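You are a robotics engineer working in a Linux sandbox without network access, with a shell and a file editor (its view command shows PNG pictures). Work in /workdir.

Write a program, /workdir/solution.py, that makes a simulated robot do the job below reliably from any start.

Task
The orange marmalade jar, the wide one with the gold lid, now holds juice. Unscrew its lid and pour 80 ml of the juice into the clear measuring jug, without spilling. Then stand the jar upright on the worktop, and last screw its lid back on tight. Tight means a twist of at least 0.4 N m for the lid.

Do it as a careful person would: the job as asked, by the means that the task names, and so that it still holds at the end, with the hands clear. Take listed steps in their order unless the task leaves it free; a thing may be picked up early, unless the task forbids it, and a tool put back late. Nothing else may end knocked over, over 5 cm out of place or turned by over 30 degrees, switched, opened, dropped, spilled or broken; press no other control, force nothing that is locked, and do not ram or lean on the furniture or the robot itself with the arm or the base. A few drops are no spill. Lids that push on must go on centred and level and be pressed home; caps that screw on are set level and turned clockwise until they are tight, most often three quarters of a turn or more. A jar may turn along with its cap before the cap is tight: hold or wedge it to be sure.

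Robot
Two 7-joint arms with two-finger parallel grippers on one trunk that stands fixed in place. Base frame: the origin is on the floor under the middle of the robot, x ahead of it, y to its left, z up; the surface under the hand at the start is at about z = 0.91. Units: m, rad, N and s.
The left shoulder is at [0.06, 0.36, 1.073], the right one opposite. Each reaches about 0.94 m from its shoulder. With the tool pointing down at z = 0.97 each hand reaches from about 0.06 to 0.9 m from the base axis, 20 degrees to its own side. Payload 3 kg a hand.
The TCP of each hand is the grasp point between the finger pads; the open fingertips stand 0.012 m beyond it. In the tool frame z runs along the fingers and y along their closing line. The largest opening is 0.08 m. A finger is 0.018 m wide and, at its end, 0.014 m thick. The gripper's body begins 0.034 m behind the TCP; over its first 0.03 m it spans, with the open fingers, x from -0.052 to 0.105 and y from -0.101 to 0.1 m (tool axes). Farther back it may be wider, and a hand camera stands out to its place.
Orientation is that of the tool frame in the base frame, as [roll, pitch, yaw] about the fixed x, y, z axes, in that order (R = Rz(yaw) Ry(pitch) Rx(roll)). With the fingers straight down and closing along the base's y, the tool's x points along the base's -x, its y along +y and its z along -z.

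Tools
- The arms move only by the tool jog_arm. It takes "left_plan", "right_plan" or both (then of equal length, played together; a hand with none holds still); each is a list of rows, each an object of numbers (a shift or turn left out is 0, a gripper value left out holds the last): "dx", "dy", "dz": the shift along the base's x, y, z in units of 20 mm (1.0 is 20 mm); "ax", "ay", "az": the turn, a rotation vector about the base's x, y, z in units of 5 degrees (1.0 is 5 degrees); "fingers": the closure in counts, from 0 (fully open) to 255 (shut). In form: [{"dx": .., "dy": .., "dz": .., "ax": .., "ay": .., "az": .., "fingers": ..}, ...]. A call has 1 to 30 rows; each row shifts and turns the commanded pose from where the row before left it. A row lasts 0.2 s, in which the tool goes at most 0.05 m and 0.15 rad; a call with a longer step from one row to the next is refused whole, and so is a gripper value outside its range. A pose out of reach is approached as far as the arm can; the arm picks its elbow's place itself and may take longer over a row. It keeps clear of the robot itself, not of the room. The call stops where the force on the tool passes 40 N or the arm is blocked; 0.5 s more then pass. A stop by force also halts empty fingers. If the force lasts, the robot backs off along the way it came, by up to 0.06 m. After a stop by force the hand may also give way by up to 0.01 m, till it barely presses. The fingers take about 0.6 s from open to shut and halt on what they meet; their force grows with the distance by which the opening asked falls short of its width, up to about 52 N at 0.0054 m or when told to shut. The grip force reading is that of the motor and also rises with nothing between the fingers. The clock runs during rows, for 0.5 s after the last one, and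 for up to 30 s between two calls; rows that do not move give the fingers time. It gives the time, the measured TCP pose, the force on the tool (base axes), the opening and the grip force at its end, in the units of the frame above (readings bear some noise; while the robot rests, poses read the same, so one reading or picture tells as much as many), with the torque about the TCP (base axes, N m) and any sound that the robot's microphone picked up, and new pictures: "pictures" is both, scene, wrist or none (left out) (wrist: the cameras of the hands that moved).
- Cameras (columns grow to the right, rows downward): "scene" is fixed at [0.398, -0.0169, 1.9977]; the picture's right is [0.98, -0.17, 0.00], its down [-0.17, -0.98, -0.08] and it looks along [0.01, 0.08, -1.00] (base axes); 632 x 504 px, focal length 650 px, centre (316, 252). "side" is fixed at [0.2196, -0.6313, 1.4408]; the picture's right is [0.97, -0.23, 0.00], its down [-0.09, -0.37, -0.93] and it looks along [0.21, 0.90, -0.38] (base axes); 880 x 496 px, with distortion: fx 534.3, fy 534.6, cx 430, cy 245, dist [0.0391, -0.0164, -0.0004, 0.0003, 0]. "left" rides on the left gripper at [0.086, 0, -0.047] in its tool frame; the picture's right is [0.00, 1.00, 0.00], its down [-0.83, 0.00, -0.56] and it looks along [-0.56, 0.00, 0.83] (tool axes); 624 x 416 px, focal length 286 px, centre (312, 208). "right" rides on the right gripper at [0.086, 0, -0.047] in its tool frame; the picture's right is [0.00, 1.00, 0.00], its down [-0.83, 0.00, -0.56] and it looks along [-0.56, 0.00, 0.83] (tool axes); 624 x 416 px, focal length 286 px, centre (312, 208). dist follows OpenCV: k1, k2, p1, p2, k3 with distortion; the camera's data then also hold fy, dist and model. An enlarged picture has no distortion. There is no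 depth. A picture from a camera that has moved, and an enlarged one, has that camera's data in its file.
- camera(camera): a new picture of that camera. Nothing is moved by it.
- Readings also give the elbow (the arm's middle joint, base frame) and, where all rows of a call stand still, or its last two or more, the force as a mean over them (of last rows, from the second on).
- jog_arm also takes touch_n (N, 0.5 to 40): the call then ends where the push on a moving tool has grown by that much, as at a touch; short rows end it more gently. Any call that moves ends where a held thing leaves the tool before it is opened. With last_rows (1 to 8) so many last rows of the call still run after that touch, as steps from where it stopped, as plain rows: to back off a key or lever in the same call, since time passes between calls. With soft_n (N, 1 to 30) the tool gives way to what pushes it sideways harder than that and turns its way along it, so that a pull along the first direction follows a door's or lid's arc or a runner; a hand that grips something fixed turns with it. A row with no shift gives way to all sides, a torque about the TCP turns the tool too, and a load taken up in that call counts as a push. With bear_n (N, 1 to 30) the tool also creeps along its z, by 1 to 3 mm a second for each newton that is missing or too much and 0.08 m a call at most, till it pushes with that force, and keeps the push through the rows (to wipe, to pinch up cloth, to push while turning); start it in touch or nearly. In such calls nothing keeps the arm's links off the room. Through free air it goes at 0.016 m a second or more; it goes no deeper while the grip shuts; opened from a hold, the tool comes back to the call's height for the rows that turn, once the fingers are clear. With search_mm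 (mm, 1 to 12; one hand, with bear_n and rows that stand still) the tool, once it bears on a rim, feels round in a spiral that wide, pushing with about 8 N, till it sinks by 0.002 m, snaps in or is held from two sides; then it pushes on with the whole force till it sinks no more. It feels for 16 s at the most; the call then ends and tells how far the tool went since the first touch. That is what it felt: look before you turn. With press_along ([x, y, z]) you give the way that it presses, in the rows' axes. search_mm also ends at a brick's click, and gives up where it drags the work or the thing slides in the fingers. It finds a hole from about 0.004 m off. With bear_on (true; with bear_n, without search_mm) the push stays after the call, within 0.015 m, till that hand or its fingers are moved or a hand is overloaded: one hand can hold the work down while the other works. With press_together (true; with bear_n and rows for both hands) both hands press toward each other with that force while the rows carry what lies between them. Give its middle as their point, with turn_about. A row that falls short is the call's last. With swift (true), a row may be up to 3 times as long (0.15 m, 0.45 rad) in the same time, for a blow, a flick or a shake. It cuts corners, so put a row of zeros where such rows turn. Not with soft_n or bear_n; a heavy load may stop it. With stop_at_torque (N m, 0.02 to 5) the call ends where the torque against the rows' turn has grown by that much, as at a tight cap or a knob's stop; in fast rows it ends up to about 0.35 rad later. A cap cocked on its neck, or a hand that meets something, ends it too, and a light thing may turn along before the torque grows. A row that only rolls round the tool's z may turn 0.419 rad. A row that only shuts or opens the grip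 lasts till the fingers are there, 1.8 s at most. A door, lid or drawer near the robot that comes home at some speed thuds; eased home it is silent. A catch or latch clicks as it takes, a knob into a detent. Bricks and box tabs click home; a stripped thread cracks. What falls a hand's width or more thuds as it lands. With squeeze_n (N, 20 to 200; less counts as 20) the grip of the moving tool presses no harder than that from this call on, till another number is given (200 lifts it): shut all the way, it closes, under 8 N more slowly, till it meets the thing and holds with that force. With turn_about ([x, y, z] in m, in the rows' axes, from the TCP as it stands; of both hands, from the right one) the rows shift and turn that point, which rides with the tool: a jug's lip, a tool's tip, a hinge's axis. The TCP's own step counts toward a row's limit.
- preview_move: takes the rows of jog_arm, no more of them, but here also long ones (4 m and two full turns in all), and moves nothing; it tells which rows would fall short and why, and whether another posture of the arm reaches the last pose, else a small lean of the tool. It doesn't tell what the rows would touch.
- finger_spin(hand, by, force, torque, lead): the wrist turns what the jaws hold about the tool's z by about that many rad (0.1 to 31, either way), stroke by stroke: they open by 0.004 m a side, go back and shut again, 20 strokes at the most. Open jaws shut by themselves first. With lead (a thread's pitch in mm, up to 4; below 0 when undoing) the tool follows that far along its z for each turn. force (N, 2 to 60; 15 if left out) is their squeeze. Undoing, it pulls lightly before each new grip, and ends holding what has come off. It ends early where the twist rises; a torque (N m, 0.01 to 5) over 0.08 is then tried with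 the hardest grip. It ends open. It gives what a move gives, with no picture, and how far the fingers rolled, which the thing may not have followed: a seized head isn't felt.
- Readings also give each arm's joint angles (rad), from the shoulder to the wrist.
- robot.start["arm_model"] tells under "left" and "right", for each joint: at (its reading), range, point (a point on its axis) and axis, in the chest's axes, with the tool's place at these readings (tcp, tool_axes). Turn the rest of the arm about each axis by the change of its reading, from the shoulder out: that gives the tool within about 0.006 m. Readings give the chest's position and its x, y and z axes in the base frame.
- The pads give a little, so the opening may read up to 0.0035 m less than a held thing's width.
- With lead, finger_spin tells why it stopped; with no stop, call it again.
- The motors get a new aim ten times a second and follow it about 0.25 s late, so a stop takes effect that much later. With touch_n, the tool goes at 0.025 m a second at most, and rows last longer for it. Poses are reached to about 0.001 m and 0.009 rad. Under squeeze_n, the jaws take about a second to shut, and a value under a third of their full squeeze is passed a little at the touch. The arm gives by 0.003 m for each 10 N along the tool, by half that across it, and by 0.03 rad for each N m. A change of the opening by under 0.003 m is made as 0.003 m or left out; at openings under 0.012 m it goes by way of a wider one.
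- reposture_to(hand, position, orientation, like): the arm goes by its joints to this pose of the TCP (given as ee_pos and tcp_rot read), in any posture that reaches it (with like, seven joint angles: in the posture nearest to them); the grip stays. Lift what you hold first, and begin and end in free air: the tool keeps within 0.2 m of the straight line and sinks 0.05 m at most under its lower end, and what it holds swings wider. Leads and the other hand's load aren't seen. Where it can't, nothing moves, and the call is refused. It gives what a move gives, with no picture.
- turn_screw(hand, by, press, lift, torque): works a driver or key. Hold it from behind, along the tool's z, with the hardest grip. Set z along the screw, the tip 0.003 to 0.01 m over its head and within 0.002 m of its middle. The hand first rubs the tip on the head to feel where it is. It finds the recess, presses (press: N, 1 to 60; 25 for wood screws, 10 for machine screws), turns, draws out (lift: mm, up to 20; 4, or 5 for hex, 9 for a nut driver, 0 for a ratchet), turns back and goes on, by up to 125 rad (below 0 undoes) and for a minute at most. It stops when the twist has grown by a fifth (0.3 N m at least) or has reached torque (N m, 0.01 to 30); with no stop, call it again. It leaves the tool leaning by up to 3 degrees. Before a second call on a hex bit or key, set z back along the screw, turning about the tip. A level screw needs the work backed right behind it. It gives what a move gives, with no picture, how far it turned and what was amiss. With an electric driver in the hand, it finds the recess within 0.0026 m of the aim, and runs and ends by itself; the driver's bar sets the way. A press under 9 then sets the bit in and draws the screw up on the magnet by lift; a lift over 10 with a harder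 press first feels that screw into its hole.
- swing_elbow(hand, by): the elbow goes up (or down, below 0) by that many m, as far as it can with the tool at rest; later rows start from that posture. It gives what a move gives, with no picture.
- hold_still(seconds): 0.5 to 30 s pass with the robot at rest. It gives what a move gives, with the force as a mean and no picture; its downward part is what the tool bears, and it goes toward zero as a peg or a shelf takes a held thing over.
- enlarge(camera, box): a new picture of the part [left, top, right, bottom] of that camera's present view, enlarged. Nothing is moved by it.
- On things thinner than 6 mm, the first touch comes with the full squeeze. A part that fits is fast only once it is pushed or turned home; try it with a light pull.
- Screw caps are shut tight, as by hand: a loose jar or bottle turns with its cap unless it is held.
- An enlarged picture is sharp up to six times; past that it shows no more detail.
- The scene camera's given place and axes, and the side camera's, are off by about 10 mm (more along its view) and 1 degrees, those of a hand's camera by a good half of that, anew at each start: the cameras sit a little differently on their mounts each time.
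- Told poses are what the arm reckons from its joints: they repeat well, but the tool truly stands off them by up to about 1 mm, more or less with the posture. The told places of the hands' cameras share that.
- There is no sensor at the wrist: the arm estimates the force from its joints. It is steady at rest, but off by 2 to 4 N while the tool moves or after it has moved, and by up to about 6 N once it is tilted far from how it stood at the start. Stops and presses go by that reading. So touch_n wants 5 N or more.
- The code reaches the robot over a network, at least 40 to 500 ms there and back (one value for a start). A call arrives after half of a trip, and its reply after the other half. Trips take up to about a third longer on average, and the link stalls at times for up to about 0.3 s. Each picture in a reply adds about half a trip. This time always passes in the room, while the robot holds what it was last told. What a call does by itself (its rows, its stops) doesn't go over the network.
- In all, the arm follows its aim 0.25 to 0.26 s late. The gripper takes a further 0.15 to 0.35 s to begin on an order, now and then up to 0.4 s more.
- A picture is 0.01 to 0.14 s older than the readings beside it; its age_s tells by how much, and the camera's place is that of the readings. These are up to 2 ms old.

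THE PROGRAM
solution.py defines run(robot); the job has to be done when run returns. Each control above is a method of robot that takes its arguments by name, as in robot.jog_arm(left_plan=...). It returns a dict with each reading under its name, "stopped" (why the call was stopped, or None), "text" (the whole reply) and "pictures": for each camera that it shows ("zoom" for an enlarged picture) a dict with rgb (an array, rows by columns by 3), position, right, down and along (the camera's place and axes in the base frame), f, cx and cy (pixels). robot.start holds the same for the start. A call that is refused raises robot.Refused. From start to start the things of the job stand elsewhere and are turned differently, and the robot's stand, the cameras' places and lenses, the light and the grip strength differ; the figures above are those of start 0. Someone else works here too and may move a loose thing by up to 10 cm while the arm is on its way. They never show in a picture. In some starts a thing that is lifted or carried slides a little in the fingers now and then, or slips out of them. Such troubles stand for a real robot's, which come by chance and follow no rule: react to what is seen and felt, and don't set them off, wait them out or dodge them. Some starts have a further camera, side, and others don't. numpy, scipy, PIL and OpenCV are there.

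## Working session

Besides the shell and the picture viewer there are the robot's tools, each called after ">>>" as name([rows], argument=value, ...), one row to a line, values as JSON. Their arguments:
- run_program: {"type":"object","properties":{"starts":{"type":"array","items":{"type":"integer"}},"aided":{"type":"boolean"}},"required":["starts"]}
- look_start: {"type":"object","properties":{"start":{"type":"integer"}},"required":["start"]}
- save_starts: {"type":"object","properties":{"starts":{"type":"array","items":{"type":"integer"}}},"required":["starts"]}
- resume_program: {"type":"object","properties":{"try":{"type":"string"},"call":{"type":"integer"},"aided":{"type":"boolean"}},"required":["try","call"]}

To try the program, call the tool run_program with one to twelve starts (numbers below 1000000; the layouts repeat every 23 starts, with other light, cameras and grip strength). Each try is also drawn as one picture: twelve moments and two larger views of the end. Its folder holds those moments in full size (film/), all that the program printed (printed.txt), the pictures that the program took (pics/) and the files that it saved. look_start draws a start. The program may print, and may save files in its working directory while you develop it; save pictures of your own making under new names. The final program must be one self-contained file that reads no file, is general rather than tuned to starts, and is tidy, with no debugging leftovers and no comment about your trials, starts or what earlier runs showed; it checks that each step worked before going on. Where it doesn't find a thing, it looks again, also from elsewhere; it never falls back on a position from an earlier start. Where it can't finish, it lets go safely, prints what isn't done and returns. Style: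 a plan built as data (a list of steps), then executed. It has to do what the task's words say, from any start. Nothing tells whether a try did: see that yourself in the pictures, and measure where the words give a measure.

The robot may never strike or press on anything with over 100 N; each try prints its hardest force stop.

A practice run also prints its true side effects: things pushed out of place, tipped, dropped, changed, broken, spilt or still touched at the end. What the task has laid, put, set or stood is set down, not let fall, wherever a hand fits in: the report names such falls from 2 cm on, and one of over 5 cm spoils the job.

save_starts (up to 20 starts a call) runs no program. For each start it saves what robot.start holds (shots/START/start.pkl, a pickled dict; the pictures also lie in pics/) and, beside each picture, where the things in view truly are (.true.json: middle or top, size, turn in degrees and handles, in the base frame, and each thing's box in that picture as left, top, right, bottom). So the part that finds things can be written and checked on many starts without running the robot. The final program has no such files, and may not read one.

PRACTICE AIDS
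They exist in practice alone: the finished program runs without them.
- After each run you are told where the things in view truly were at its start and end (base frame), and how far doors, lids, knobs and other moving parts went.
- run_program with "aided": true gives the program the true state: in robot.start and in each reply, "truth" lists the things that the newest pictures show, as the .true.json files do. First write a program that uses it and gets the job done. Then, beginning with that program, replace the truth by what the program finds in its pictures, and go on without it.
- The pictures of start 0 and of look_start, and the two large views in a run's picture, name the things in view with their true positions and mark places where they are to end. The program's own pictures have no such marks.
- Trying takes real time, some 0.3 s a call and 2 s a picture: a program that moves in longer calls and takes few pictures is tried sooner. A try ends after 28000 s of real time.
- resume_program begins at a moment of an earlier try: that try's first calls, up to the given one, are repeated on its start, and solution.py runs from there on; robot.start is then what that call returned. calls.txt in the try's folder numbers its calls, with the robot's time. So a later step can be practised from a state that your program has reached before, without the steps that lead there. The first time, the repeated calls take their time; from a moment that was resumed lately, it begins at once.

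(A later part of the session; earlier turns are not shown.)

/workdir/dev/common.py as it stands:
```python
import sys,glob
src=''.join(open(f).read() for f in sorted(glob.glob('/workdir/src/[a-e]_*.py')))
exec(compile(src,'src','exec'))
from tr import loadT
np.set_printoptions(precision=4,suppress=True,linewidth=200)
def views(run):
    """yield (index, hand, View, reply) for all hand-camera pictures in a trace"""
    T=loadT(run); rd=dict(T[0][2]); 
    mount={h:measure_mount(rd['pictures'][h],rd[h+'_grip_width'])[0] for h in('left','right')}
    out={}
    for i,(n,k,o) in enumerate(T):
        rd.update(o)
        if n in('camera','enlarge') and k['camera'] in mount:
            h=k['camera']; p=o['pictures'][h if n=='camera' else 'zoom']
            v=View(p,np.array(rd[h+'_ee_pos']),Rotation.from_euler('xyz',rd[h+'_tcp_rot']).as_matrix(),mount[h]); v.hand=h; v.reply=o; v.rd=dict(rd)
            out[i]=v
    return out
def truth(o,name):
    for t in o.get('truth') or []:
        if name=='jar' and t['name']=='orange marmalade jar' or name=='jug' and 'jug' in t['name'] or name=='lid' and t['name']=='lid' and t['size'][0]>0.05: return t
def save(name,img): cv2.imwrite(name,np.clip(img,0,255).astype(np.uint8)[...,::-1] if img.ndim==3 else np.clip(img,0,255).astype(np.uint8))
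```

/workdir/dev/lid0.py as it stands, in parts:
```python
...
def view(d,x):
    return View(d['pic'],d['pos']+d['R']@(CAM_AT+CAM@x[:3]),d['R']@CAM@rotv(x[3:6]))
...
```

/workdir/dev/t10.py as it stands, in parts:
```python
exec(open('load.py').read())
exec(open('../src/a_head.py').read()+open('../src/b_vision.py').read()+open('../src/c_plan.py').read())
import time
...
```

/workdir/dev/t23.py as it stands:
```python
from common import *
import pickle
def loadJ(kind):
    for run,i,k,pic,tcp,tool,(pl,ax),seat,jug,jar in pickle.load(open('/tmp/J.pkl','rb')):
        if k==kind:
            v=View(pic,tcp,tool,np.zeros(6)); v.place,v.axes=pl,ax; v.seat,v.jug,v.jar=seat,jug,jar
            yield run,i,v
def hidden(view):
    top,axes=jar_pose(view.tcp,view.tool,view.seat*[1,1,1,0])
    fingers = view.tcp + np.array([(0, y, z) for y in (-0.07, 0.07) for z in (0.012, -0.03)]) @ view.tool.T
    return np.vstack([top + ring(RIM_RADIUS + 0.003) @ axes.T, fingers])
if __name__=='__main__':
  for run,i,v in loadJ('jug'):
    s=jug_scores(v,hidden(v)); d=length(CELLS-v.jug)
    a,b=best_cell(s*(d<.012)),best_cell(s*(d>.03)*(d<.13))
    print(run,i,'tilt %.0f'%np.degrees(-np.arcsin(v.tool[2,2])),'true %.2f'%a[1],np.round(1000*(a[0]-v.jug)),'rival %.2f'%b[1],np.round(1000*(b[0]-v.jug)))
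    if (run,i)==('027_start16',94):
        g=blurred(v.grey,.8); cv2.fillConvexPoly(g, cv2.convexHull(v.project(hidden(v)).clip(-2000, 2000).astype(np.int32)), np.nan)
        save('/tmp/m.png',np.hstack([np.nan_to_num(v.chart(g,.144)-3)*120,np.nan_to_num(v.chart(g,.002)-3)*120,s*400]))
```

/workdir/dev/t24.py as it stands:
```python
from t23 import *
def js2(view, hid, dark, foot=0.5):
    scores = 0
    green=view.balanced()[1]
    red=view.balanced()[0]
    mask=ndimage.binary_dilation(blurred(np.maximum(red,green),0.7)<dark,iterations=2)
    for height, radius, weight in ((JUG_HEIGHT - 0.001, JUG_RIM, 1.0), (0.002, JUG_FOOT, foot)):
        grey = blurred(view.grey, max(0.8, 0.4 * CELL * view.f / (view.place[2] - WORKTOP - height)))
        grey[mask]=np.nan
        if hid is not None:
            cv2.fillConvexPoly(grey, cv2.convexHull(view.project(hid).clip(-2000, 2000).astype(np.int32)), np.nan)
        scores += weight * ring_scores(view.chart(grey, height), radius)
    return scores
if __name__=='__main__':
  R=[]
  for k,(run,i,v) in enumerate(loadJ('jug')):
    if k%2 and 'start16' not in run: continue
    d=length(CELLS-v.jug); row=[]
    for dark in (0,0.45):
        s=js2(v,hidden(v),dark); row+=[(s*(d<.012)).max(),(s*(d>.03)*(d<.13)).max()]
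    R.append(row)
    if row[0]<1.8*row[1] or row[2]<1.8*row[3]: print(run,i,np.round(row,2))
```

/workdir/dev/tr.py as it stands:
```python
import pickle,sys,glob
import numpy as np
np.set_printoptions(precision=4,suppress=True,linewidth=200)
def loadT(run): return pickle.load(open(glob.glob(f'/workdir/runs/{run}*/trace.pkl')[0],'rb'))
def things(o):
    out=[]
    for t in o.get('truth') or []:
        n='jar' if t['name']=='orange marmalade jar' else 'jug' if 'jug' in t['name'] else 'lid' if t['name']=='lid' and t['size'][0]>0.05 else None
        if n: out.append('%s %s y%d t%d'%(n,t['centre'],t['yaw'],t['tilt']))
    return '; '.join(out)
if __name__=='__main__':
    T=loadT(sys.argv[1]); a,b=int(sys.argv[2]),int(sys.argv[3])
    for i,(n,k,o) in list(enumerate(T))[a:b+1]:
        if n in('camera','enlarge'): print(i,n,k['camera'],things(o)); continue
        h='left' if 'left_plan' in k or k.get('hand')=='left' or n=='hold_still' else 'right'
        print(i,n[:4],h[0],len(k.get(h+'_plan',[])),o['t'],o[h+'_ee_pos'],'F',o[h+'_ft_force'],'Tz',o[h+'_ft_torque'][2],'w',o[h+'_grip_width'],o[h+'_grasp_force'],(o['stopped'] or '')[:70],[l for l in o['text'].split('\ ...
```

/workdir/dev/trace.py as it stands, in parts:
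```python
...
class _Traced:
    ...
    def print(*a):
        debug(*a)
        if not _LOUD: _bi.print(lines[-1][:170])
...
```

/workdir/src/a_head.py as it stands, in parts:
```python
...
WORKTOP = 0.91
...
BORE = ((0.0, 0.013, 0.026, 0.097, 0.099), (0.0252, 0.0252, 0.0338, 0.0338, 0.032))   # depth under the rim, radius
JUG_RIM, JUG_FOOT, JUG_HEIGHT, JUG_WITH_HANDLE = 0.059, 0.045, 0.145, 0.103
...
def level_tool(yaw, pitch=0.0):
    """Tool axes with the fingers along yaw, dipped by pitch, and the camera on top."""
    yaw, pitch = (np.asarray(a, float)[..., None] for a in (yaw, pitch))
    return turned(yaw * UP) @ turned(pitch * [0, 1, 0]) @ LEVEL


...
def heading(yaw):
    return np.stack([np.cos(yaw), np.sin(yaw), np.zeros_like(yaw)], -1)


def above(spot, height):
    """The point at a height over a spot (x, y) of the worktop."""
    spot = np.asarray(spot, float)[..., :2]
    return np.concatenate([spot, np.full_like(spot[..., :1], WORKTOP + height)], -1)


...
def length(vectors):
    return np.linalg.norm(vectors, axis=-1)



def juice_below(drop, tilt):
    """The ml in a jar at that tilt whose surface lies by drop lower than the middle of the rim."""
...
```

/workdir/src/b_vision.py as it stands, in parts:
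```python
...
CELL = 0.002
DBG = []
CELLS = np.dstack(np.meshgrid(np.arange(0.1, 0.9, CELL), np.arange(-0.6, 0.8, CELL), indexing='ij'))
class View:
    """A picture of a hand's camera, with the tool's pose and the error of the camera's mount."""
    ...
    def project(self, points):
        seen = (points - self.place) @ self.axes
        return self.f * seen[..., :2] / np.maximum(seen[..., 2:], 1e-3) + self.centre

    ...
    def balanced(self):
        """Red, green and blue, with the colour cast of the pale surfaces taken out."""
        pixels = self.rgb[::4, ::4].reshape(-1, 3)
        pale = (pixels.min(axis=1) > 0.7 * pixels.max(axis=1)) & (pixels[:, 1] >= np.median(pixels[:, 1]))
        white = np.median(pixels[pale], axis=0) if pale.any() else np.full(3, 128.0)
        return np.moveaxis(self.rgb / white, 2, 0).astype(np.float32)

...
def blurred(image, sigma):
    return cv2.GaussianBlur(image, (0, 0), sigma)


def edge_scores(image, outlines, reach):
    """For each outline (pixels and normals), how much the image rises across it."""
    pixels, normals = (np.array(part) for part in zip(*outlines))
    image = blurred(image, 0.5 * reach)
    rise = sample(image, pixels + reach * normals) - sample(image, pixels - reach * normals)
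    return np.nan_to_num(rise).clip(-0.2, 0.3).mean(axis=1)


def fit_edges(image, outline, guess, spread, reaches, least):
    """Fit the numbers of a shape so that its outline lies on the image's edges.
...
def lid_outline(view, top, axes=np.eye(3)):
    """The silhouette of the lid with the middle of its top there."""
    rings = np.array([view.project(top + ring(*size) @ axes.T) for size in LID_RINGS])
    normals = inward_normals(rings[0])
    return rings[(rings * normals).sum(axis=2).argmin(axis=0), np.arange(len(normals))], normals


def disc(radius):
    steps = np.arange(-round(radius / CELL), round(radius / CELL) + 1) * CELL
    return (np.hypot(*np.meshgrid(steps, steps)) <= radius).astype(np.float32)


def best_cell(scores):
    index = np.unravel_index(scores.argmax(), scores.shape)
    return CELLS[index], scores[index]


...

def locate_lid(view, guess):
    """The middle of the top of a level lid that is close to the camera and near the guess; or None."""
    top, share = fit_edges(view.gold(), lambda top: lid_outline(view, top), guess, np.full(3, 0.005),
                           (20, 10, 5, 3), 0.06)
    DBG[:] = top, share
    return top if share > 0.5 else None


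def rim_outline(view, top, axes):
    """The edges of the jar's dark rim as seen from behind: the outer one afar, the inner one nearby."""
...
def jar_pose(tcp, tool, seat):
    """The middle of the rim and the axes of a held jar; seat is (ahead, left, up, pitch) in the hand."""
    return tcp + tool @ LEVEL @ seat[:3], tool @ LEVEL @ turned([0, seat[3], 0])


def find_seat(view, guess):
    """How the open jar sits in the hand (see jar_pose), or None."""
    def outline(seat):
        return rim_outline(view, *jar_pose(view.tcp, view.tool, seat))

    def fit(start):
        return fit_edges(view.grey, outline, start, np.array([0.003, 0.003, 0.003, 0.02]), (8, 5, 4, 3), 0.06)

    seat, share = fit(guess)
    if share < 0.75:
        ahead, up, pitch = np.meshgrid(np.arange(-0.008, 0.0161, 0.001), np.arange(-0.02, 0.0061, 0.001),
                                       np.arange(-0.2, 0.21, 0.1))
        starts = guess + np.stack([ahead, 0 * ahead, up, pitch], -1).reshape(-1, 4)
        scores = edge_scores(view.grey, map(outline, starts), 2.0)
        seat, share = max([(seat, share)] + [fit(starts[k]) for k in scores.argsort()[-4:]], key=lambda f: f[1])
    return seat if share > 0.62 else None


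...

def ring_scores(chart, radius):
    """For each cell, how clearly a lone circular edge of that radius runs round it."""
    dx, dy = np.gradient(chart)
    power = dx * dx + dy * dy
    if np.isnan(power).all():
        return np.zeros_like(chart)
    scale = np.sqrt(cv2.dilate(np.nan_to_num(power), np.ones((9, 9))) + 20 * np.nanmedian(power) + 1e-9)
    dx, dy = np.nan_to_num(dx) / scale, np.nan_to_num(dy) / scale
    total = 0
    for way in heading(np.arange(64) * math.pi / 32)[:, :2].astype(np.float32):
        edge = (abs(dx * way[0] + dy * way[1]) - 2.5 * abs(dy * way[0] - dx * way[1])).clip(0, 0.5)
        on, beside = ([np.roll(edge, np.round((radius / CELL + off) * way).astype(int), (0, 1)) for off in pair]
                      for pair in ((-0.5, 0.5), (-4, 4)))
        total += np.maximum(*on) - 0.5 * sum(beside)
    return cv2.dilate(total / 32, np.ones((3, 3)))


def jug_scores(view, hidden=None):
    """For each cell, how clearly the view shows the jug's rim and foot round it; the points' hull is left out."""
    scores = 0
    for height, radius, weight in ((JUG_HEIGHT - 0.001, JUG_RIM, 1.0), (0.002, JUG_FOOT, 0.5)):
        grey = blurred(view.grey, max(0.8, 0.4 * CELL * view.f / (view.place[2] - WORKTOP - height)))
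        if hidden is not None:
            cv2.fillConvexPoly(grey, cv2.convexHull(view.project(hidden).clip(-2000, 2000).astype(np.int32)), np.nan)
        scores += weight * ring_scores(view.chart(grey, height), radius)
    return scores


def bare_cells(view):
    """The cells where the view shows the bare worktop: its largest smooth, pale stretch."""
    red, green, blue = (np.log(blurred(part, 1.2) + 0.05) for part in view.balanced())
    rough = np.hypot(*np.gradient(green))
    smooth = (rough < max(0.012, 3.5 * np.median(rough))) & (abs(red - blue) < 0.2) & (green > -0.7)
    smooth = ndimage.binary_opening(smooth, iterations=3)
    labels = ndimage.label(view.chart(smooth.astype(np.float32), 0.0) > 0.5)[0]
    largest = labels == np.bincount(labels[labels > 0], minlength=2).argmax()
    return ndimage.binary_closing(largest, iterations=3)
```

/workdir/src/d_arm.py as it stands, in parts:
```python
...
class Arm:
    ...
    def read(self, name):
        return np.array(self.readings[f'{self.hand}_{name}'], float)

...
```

```bash
cd /workdir; cp -r src src_v1; python3 - <<'E'
def sub(p,old,new,cnt=1):
    s=open(p).read(); assert s.count(old)>=1,(p,old[:60]); open(p,'w').write(s.replace(old,new))
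def between(p,a,b,new):
    s=open(p).read(); i=s.index(a); j=s.index(b,i) if b else len(s); open(p,'w').write(s[:i]+new+s[j:])
V='src/b_vision.py'
between(V,'def best_cell','def locate_lid','''def near(spot, within):
    return length(CELLS - spot[:2]) <= within


def best_cell(scores):
    index = np.unravel_index(scores.argmax(), scores.shape)
    return CELLS[index], scores[index]


def find_lid(view, height, cells=True):
    """The spot, among the cells, of the gold lid whose top is at that height, with its score; or None."""
    gold = view.gold()
    chart = np.nan_to_num(view.chart(gold, height - 0.004))
    inner, middle, outer = (cv2.filter2D(chart, -1, disc(r) / disc(r).sum()) for r in (0.028, 0.036, 0.046))
    spot, score = best_cell(cells * (inner - (outer * 0.046 ** 2 - middle * 0.036 ** 2) / (0.046 ** 2 - 0.036 ** 2)))
    reach = max(4.0, 0.004 * view.f / length(above(spot, height) - view.place))
    spot, share = fit_edges(gold, lambda xy: lid_outline(view, above(xy, height)), spot, np.full(2, 0.01),
                            (reach, 3, 2), 0.06)
    DBG[:] = spot, score, share
    return (spot, score) if score > 0.78 and share > 0.45 else None


''')
between(V,'def find_seat','def ring_scores','''def find_seat(view, guess, play):
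    """How the open jar sits before the hand (see jar_pose), each number within its play of the guess; or None."""
    def outline(seat):
        return rim_outline(view, *jar_pose(view.tcp, view.tool, seat))

    def fit(start):
        return fit_edges(view.grey, outline, start, np.array([0.003, 0.003, 0.003, 0.02]), (8, 5, 4, 3), 0.06)

    seat, share = fit(guess)
    if share < 0.8:
        ranges = [np.linspace(-most, most, min(2 * round(most / step) + 1, 49))
                  for most, step in zip(play, (0.001, 0.001, 0.001, 0.1))]
        starts = guess + np.stack(np.meshgrid(*ranges), -1).reshape(-1, 4)
        scores = edge_scores(view.grey, map(outline, starts), 2.0)
        seat, share = max([(seat, share)] + [fit(starts[k]) for k in scores.argsort()[-4:]], key=lambda f: f[1])
    DBG[:] = seat, share
    return seat if share > 0.62 else None


def juice_outline(view, top, axes, drop):
    """The juice's edge on the jar's far wall, with its surface lying by drop lower than the rim's middle."""
    out = heading(np.radians(np.linspace(-45, 45, 45))) @ axes.T
    depth = np.full((len(out), 1), drop)
    for _ in range(10):
        wall = np.interp(depth, *BORE) * out
        depth = (wall[:, 2:] + drop) / axes[2, 2]
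    pixels = view.project(top + wall - depth * axes[:, 2])
    normals = np.gradient(pixels, axis=0)[:, ::-1] * [1, -1]
    return pixels, normals * (np.sign(normals[len(out) // 2, 1]) / length(normals))[:, None]


def measure_juice(view, top, axes):
    """The ml in the held jar, from the juice's edge as seen through the mouth; or None."""
    _, green, blue = view.balanced()
    yellow = (green - blue) / (green + blue + 0.1)
    drops = np.arange(0.01, 0.073, 0.0005) * axes[2, 2] - max(BORE[1]) * axes[2, 0]
    scores = edge_scores(yellow, (juice_outline(view, top, axes, drop) for drop in drops), 3.0)
    (drop,), share = fit_edges(yellow, lambda fit: juice_outline(view, top, axes, fit[0]), [drops[scores.argmax()]],
                               np.array([0.005]), (4, 3), 0.03)
    DBG[:] = drop, share
    return juice_below(drop, math.acos(min(axes[2, 2], 1.0))) if share > 0.6 else None


''')
between(V,'def jug_scores','def bare_cells','''def jug_scores(view, hidden=None):
    """For each cell, how clearly the view shows the jug's faint rim and foot round it.

    Black things, such as loops of cord, are left out, and so is the hull of the hidden points.
    """
    skipped = cv2.dilate((blurred(view.balanced()[:2].max(axis=0), 0.7) < 0.45).astype(np.uint8), np.ones((5, 5)))
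    if hidden is not None:
        cv2.fillConvexPoly(skipped, cv2.convexHull(view.project(hidden).clip(-2000, 2000).astype(np.int32)), 1)
    scores = 0
    for height, radius, weight in ((JUG_HEIGHT - 0.001, JUG_RIM, 1.0), (0.002, JUG_FOOT, 0.5)):
        grey = blurred(view.grey, max(0.8, 0.4 * CELL * view.f / (view.place[2] - WORKTOP - height)))
        grey[skipped > 0] = np.nan
        scores += weight * ring_scores(view.chart(grey, height), radius)
    return scores


''')
E
cd dev; cat > t29.py <<'E'
from t23 import *
A=sorted(list(loadJ('jug'))+list(loadJ('gauge')),key=lambda a:a[:2]); last=None;n=0
for run,i,v in A:
    t=np.degrees(-np.arcsin(v.tool[2,2]))
    if run!=last: print('\n'+run,end=': '); n=0
    last=run; n+=1
    if t>55 or n>12: continue
    ml=measure_juice(v,*jar_pose(v.tcp,v.tool,v.seat))
    print('[%d t%.0f %.1f/%.2f]'%(i,t,ml or 0,DBG[1]),end=' ')
E
python3 t29.py
cat > t30.py <<'E'
# survey test: jug scores with/without masking
from common import *
import t24
for f in sorted(glob.glob('/workdir/runs/02[67]*/trace.pkl')+glob.glob('/workdir/runs/010*/trace.pkl')):
    run=f.split('/')[-2]; V=list(views(run).values())[:4]
    t=[truth(v.reply,'jug') for v in V]; t=[x for x in t if x][0]; jug=np.array(t['centre'][:2])-.0155*heading(np.radians(t['yaw']))[:2]
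    row=[]
    for fn in (lambda v:t24.js2(v,None,0),jug_scores):
        s=np.sort([fn(v) for v in V],axis=0)[-2:].mean(axis=0); d=length(CELLS-jug); row+=[(s*(d<.012)).max(),(s*(d>.04)).max()]
    print(run,np.round(row,2),end='; ')
E
python3 t30.py
```

```text
026_start11: [73 t20 150.9/1.00] [75 t50 0.0/0.51] [85 t21 88.2/0.89] [95 t20 75.2/0.80] [105 t20 72.1/0.80] 
027_start10: [80 t20 116.0/0.96] [82 t50 0.0/0.27] [92 t20 61.4/0.67] [102 t20 0.0/0.49] [104 t20 0.0/0.49] [106 t20 0.0/0.49] [109 t50 42.4/0.91] [119 t20 44.9/0.87] 
027_start12: [79 t20 120.6/1.00] [81 t50 0.0/0.44] [91 t20 65.5/0.96] [101 t20 42.7/1.00] 
027_start15: [65 t20 116.4/1.00] [67 t50 0.0/0.33] [77 t20 65.8/0.76] [87 t20 0.0/0.53] [89 t20 0.0/0.53] [91 t20 0.0/0.51] [94 t50 44.4/0.78] [98 t50 42.2/0.78] [102 t50 42.8/0.76] [106 t50 42.4/0.91] 
027_start16: [65 t20 122.4/1.00] [67 t49 0.0/0.53] [77 t18 86.0/0.80] [87 t18 53.0/0.62] [89 t18 52.2/0.62] [91 t18 53.1/0.62] [94 t49 52.0/0.98] [98 t48 53.8/0.98] [102 t48 52.4/0.98] [106 t49 54.0/0.91] 
027_start17: [80 t20 146.9/1.00] [82 t50 0.0/0.38] [92 t20 92.1/1.00] [102 t20 67.1/1.00] 
027_start3: [66 t20 141.4/1.00] [68 t50 0.0/0.44] [78 t20 89.3/0.91] [88 t20 63.6/0.67] [90 t20 63.6/0.69] [92 t20 63.6/0.69] [95 t50 60.4/1.00] [105 t20 63.7/0.71] 
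027_start4: [79 t20 126.0/1.00] [81 t50 0.0/0.29] [91 t20 77.6/0.98] [101 t20 53.8/0.89] [111 t20 48.6/0.80] 
027_start6: [82 t20 131.3/1.00] [84 t50 0.0/0.40] [94 t20 71.3/1.00] [104 t20 54.3/1.00] 
027_start8: [75 t20 141.9/1.00] [77 t50 0.0/0.42] [87 t20 90.5/0.80] [97 t20 67.9/0.62] [99 t20 67.8/0.62] [101 t20 68.0/0.62] [104 t50 65.7/0.98] [114 t20 67.9/0.64] [116 t20 68.3/0.67] 026_start11 [0.63 0.32 0.63 0.27]; 027_start10 [0.72 0.31 0.72 0.27]; 027_start12 [0.75 0.3  0.73 0.26]; 027_start15 [0.7  0.35 0.7  0.3 ]; 027_start16 [0.66 0.29 0.68 0.27]; 027_start17 [0.75 0.34 0.76 0.31]; 027_start20 [0.74 0.31 0.75 0.25]; 027_start3 [0.84 0.31 0.86 0.27]; 027_start4 [0.73 0.33 0.73 0.24]; 027_start6 [0.86 0.35 0.87 0.25]; 027_start8 [0.66 0.34 0.64 0.25]; 
```

```bash
cd /workdir; python3 - <<'E'
def between(p,a,b,new):
    s=open(p).read(); i=s.index(a); j=s.index(b,i) if b else len(s); open(p,'w').write(s[:i]+new+s[j:])
V='src/b_vision.py'
between(V,'def juice_outline','def measure_juice','''def juice_outline(view, top, axes, drop):
    """The juice's edge on the jar's far wall, with its surface lying by drop lower than the rim's middle."""
    wall = max(BORE[1]) * heading(np.radians(np.linspace(-45, 45, 45))) @ axes.T
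    pixels = view.project(top + wall - (wall[:, 2:] + drop) / axes[2, 2] * axes[:, 2])
    normals = np.gradient(pixels, axis=0)[:, ::-1] * [1, -1]
    return pixels, normals * (np.sign(normals[:, 1]) / length(normals))[:, None]


''')
s=open(V).read().replace("np.arange(0.01, 0.073, 0.0005) * axes[2, 2] - max(BORE[1]) * axes[2, 0]","np.arange(0.015, 0.08, 0.0005) * axes[2, 2] - max(BORE[1]) * axes[2, 0]"); open(V,'w').write(s)
E
cd dev; cat > t31.py <<'E'
from common import *
from scipy.optimize import brentq
pic=dict(rgb=np.zeros((4,4,3)),f=286,cx=312,cy=208)
def est(ml,tilt,mount,dp):
    tool=level_tool(0.,tilt); tcp=np.zeros(3); vt=View(pic,tcp,tool,np.zeros(6)); ve=View(pic,tcp,tool,mount)
    seat=np.array([.003,0,.0455,0]); P,N=rim_outline(vt,*jar_pose(tcp,tool,seat))
    if dp is None: s=least_squares(lambda s:((rim_outline(ve,*jar_pose(tcp,tool,s))[0]-P)*N).sum(1),seat).x
    else: s=np.r_[least_squares(lambda s:((rim_outline(ve,*jar_pose(tcp,tool,np.r_[s,dp]))[0]-P)*N).sum(1),seat[:3]).x,dp]
    drop=brentq(lambda d:juice_below(d,tilt)-ml,0,0.11); P,N=juice_outline(vt,*jar_pose(tcp,tool,seat),drop)
    d=least_squares(lambda d:((juice_outline(ve,*jar_pose(tcp,tool,s),d[0])[0]-P)*N).sum(1),[drop]).x[0]
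    return juice_below(d,tilt+s[3])
for full in (115,150):
  for t in (20,30,37,44):
    r=[]
    for mount,dp in ((np.zeros(6),0.0175),(np.r_[0,0,.002,0,0,0],0),(np.r_[0,0,0,.0087,0,0],0),(np.r_[0,0,0,.0087,0,0],None)):
        a,b=est(full,np.radians(t),mount,dp),est(full-80,np.radians(t),mount,dp); r.append('%+.1f/%+.1f'%(a-full,a-b-80))
    print(full,t,'pitch1deg, depth2mm, camrot.5 fixed, free:',r)
E
python3 t31.py
```

```text
115 20 pitch1deg, depth2mm, camrot.5 fixed, free: ['+3.5/-2.7', '-0.0/-0.0', '+2.9/-1.3', '+1.1/+0.1']
115 30 pitch1deg, depth2mm, camrot.5 fixed, free: ['+2.3/-2.2', '-0.0/+0.0', '+2.5/-0.6', '+1.3/+0.5']
115 37 pitch1deg, depth2mm, camrot.5 fixed, free: ['+1.3/-2.2', '-0.0/-0.0', '+2.2/-0.3', '+1.5/+0.8']
115 44 pitch1deg, depth2mm, camrot.5 fixed, free: ['-0.1/-2.6', '-0.0/-0.0', '+1.8/-0.2', '+1.8/+1.1']
150 20 pitch1deg, depth2mm, camrot.5 fixed, free: ['+2.5/-2.6', '-0.0/-0.0', '+2.3/-1.3', '+1.1/-0.0']
150 30 pitch1deg, depth2mm, camrot.5 fixed, free: ['+1.4/-2.4', '+0.0/+0.0', '+2.0/-1.2', '+1.3/+0.0']
150 37 pitch1deg, depth2mm, camrot.5 fixed, free: ['+0.4/-2.2', '-0.0/+0.0', '+1.7/-0.9', '+1.5/+0.2']
150 44 pitch1deg, depth2mm, camrot.5 fixed, free: ['-0.9/-2.4', '-0.0/+0.0', '+1.5/-0.7', '+1.9/+0.5']
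```

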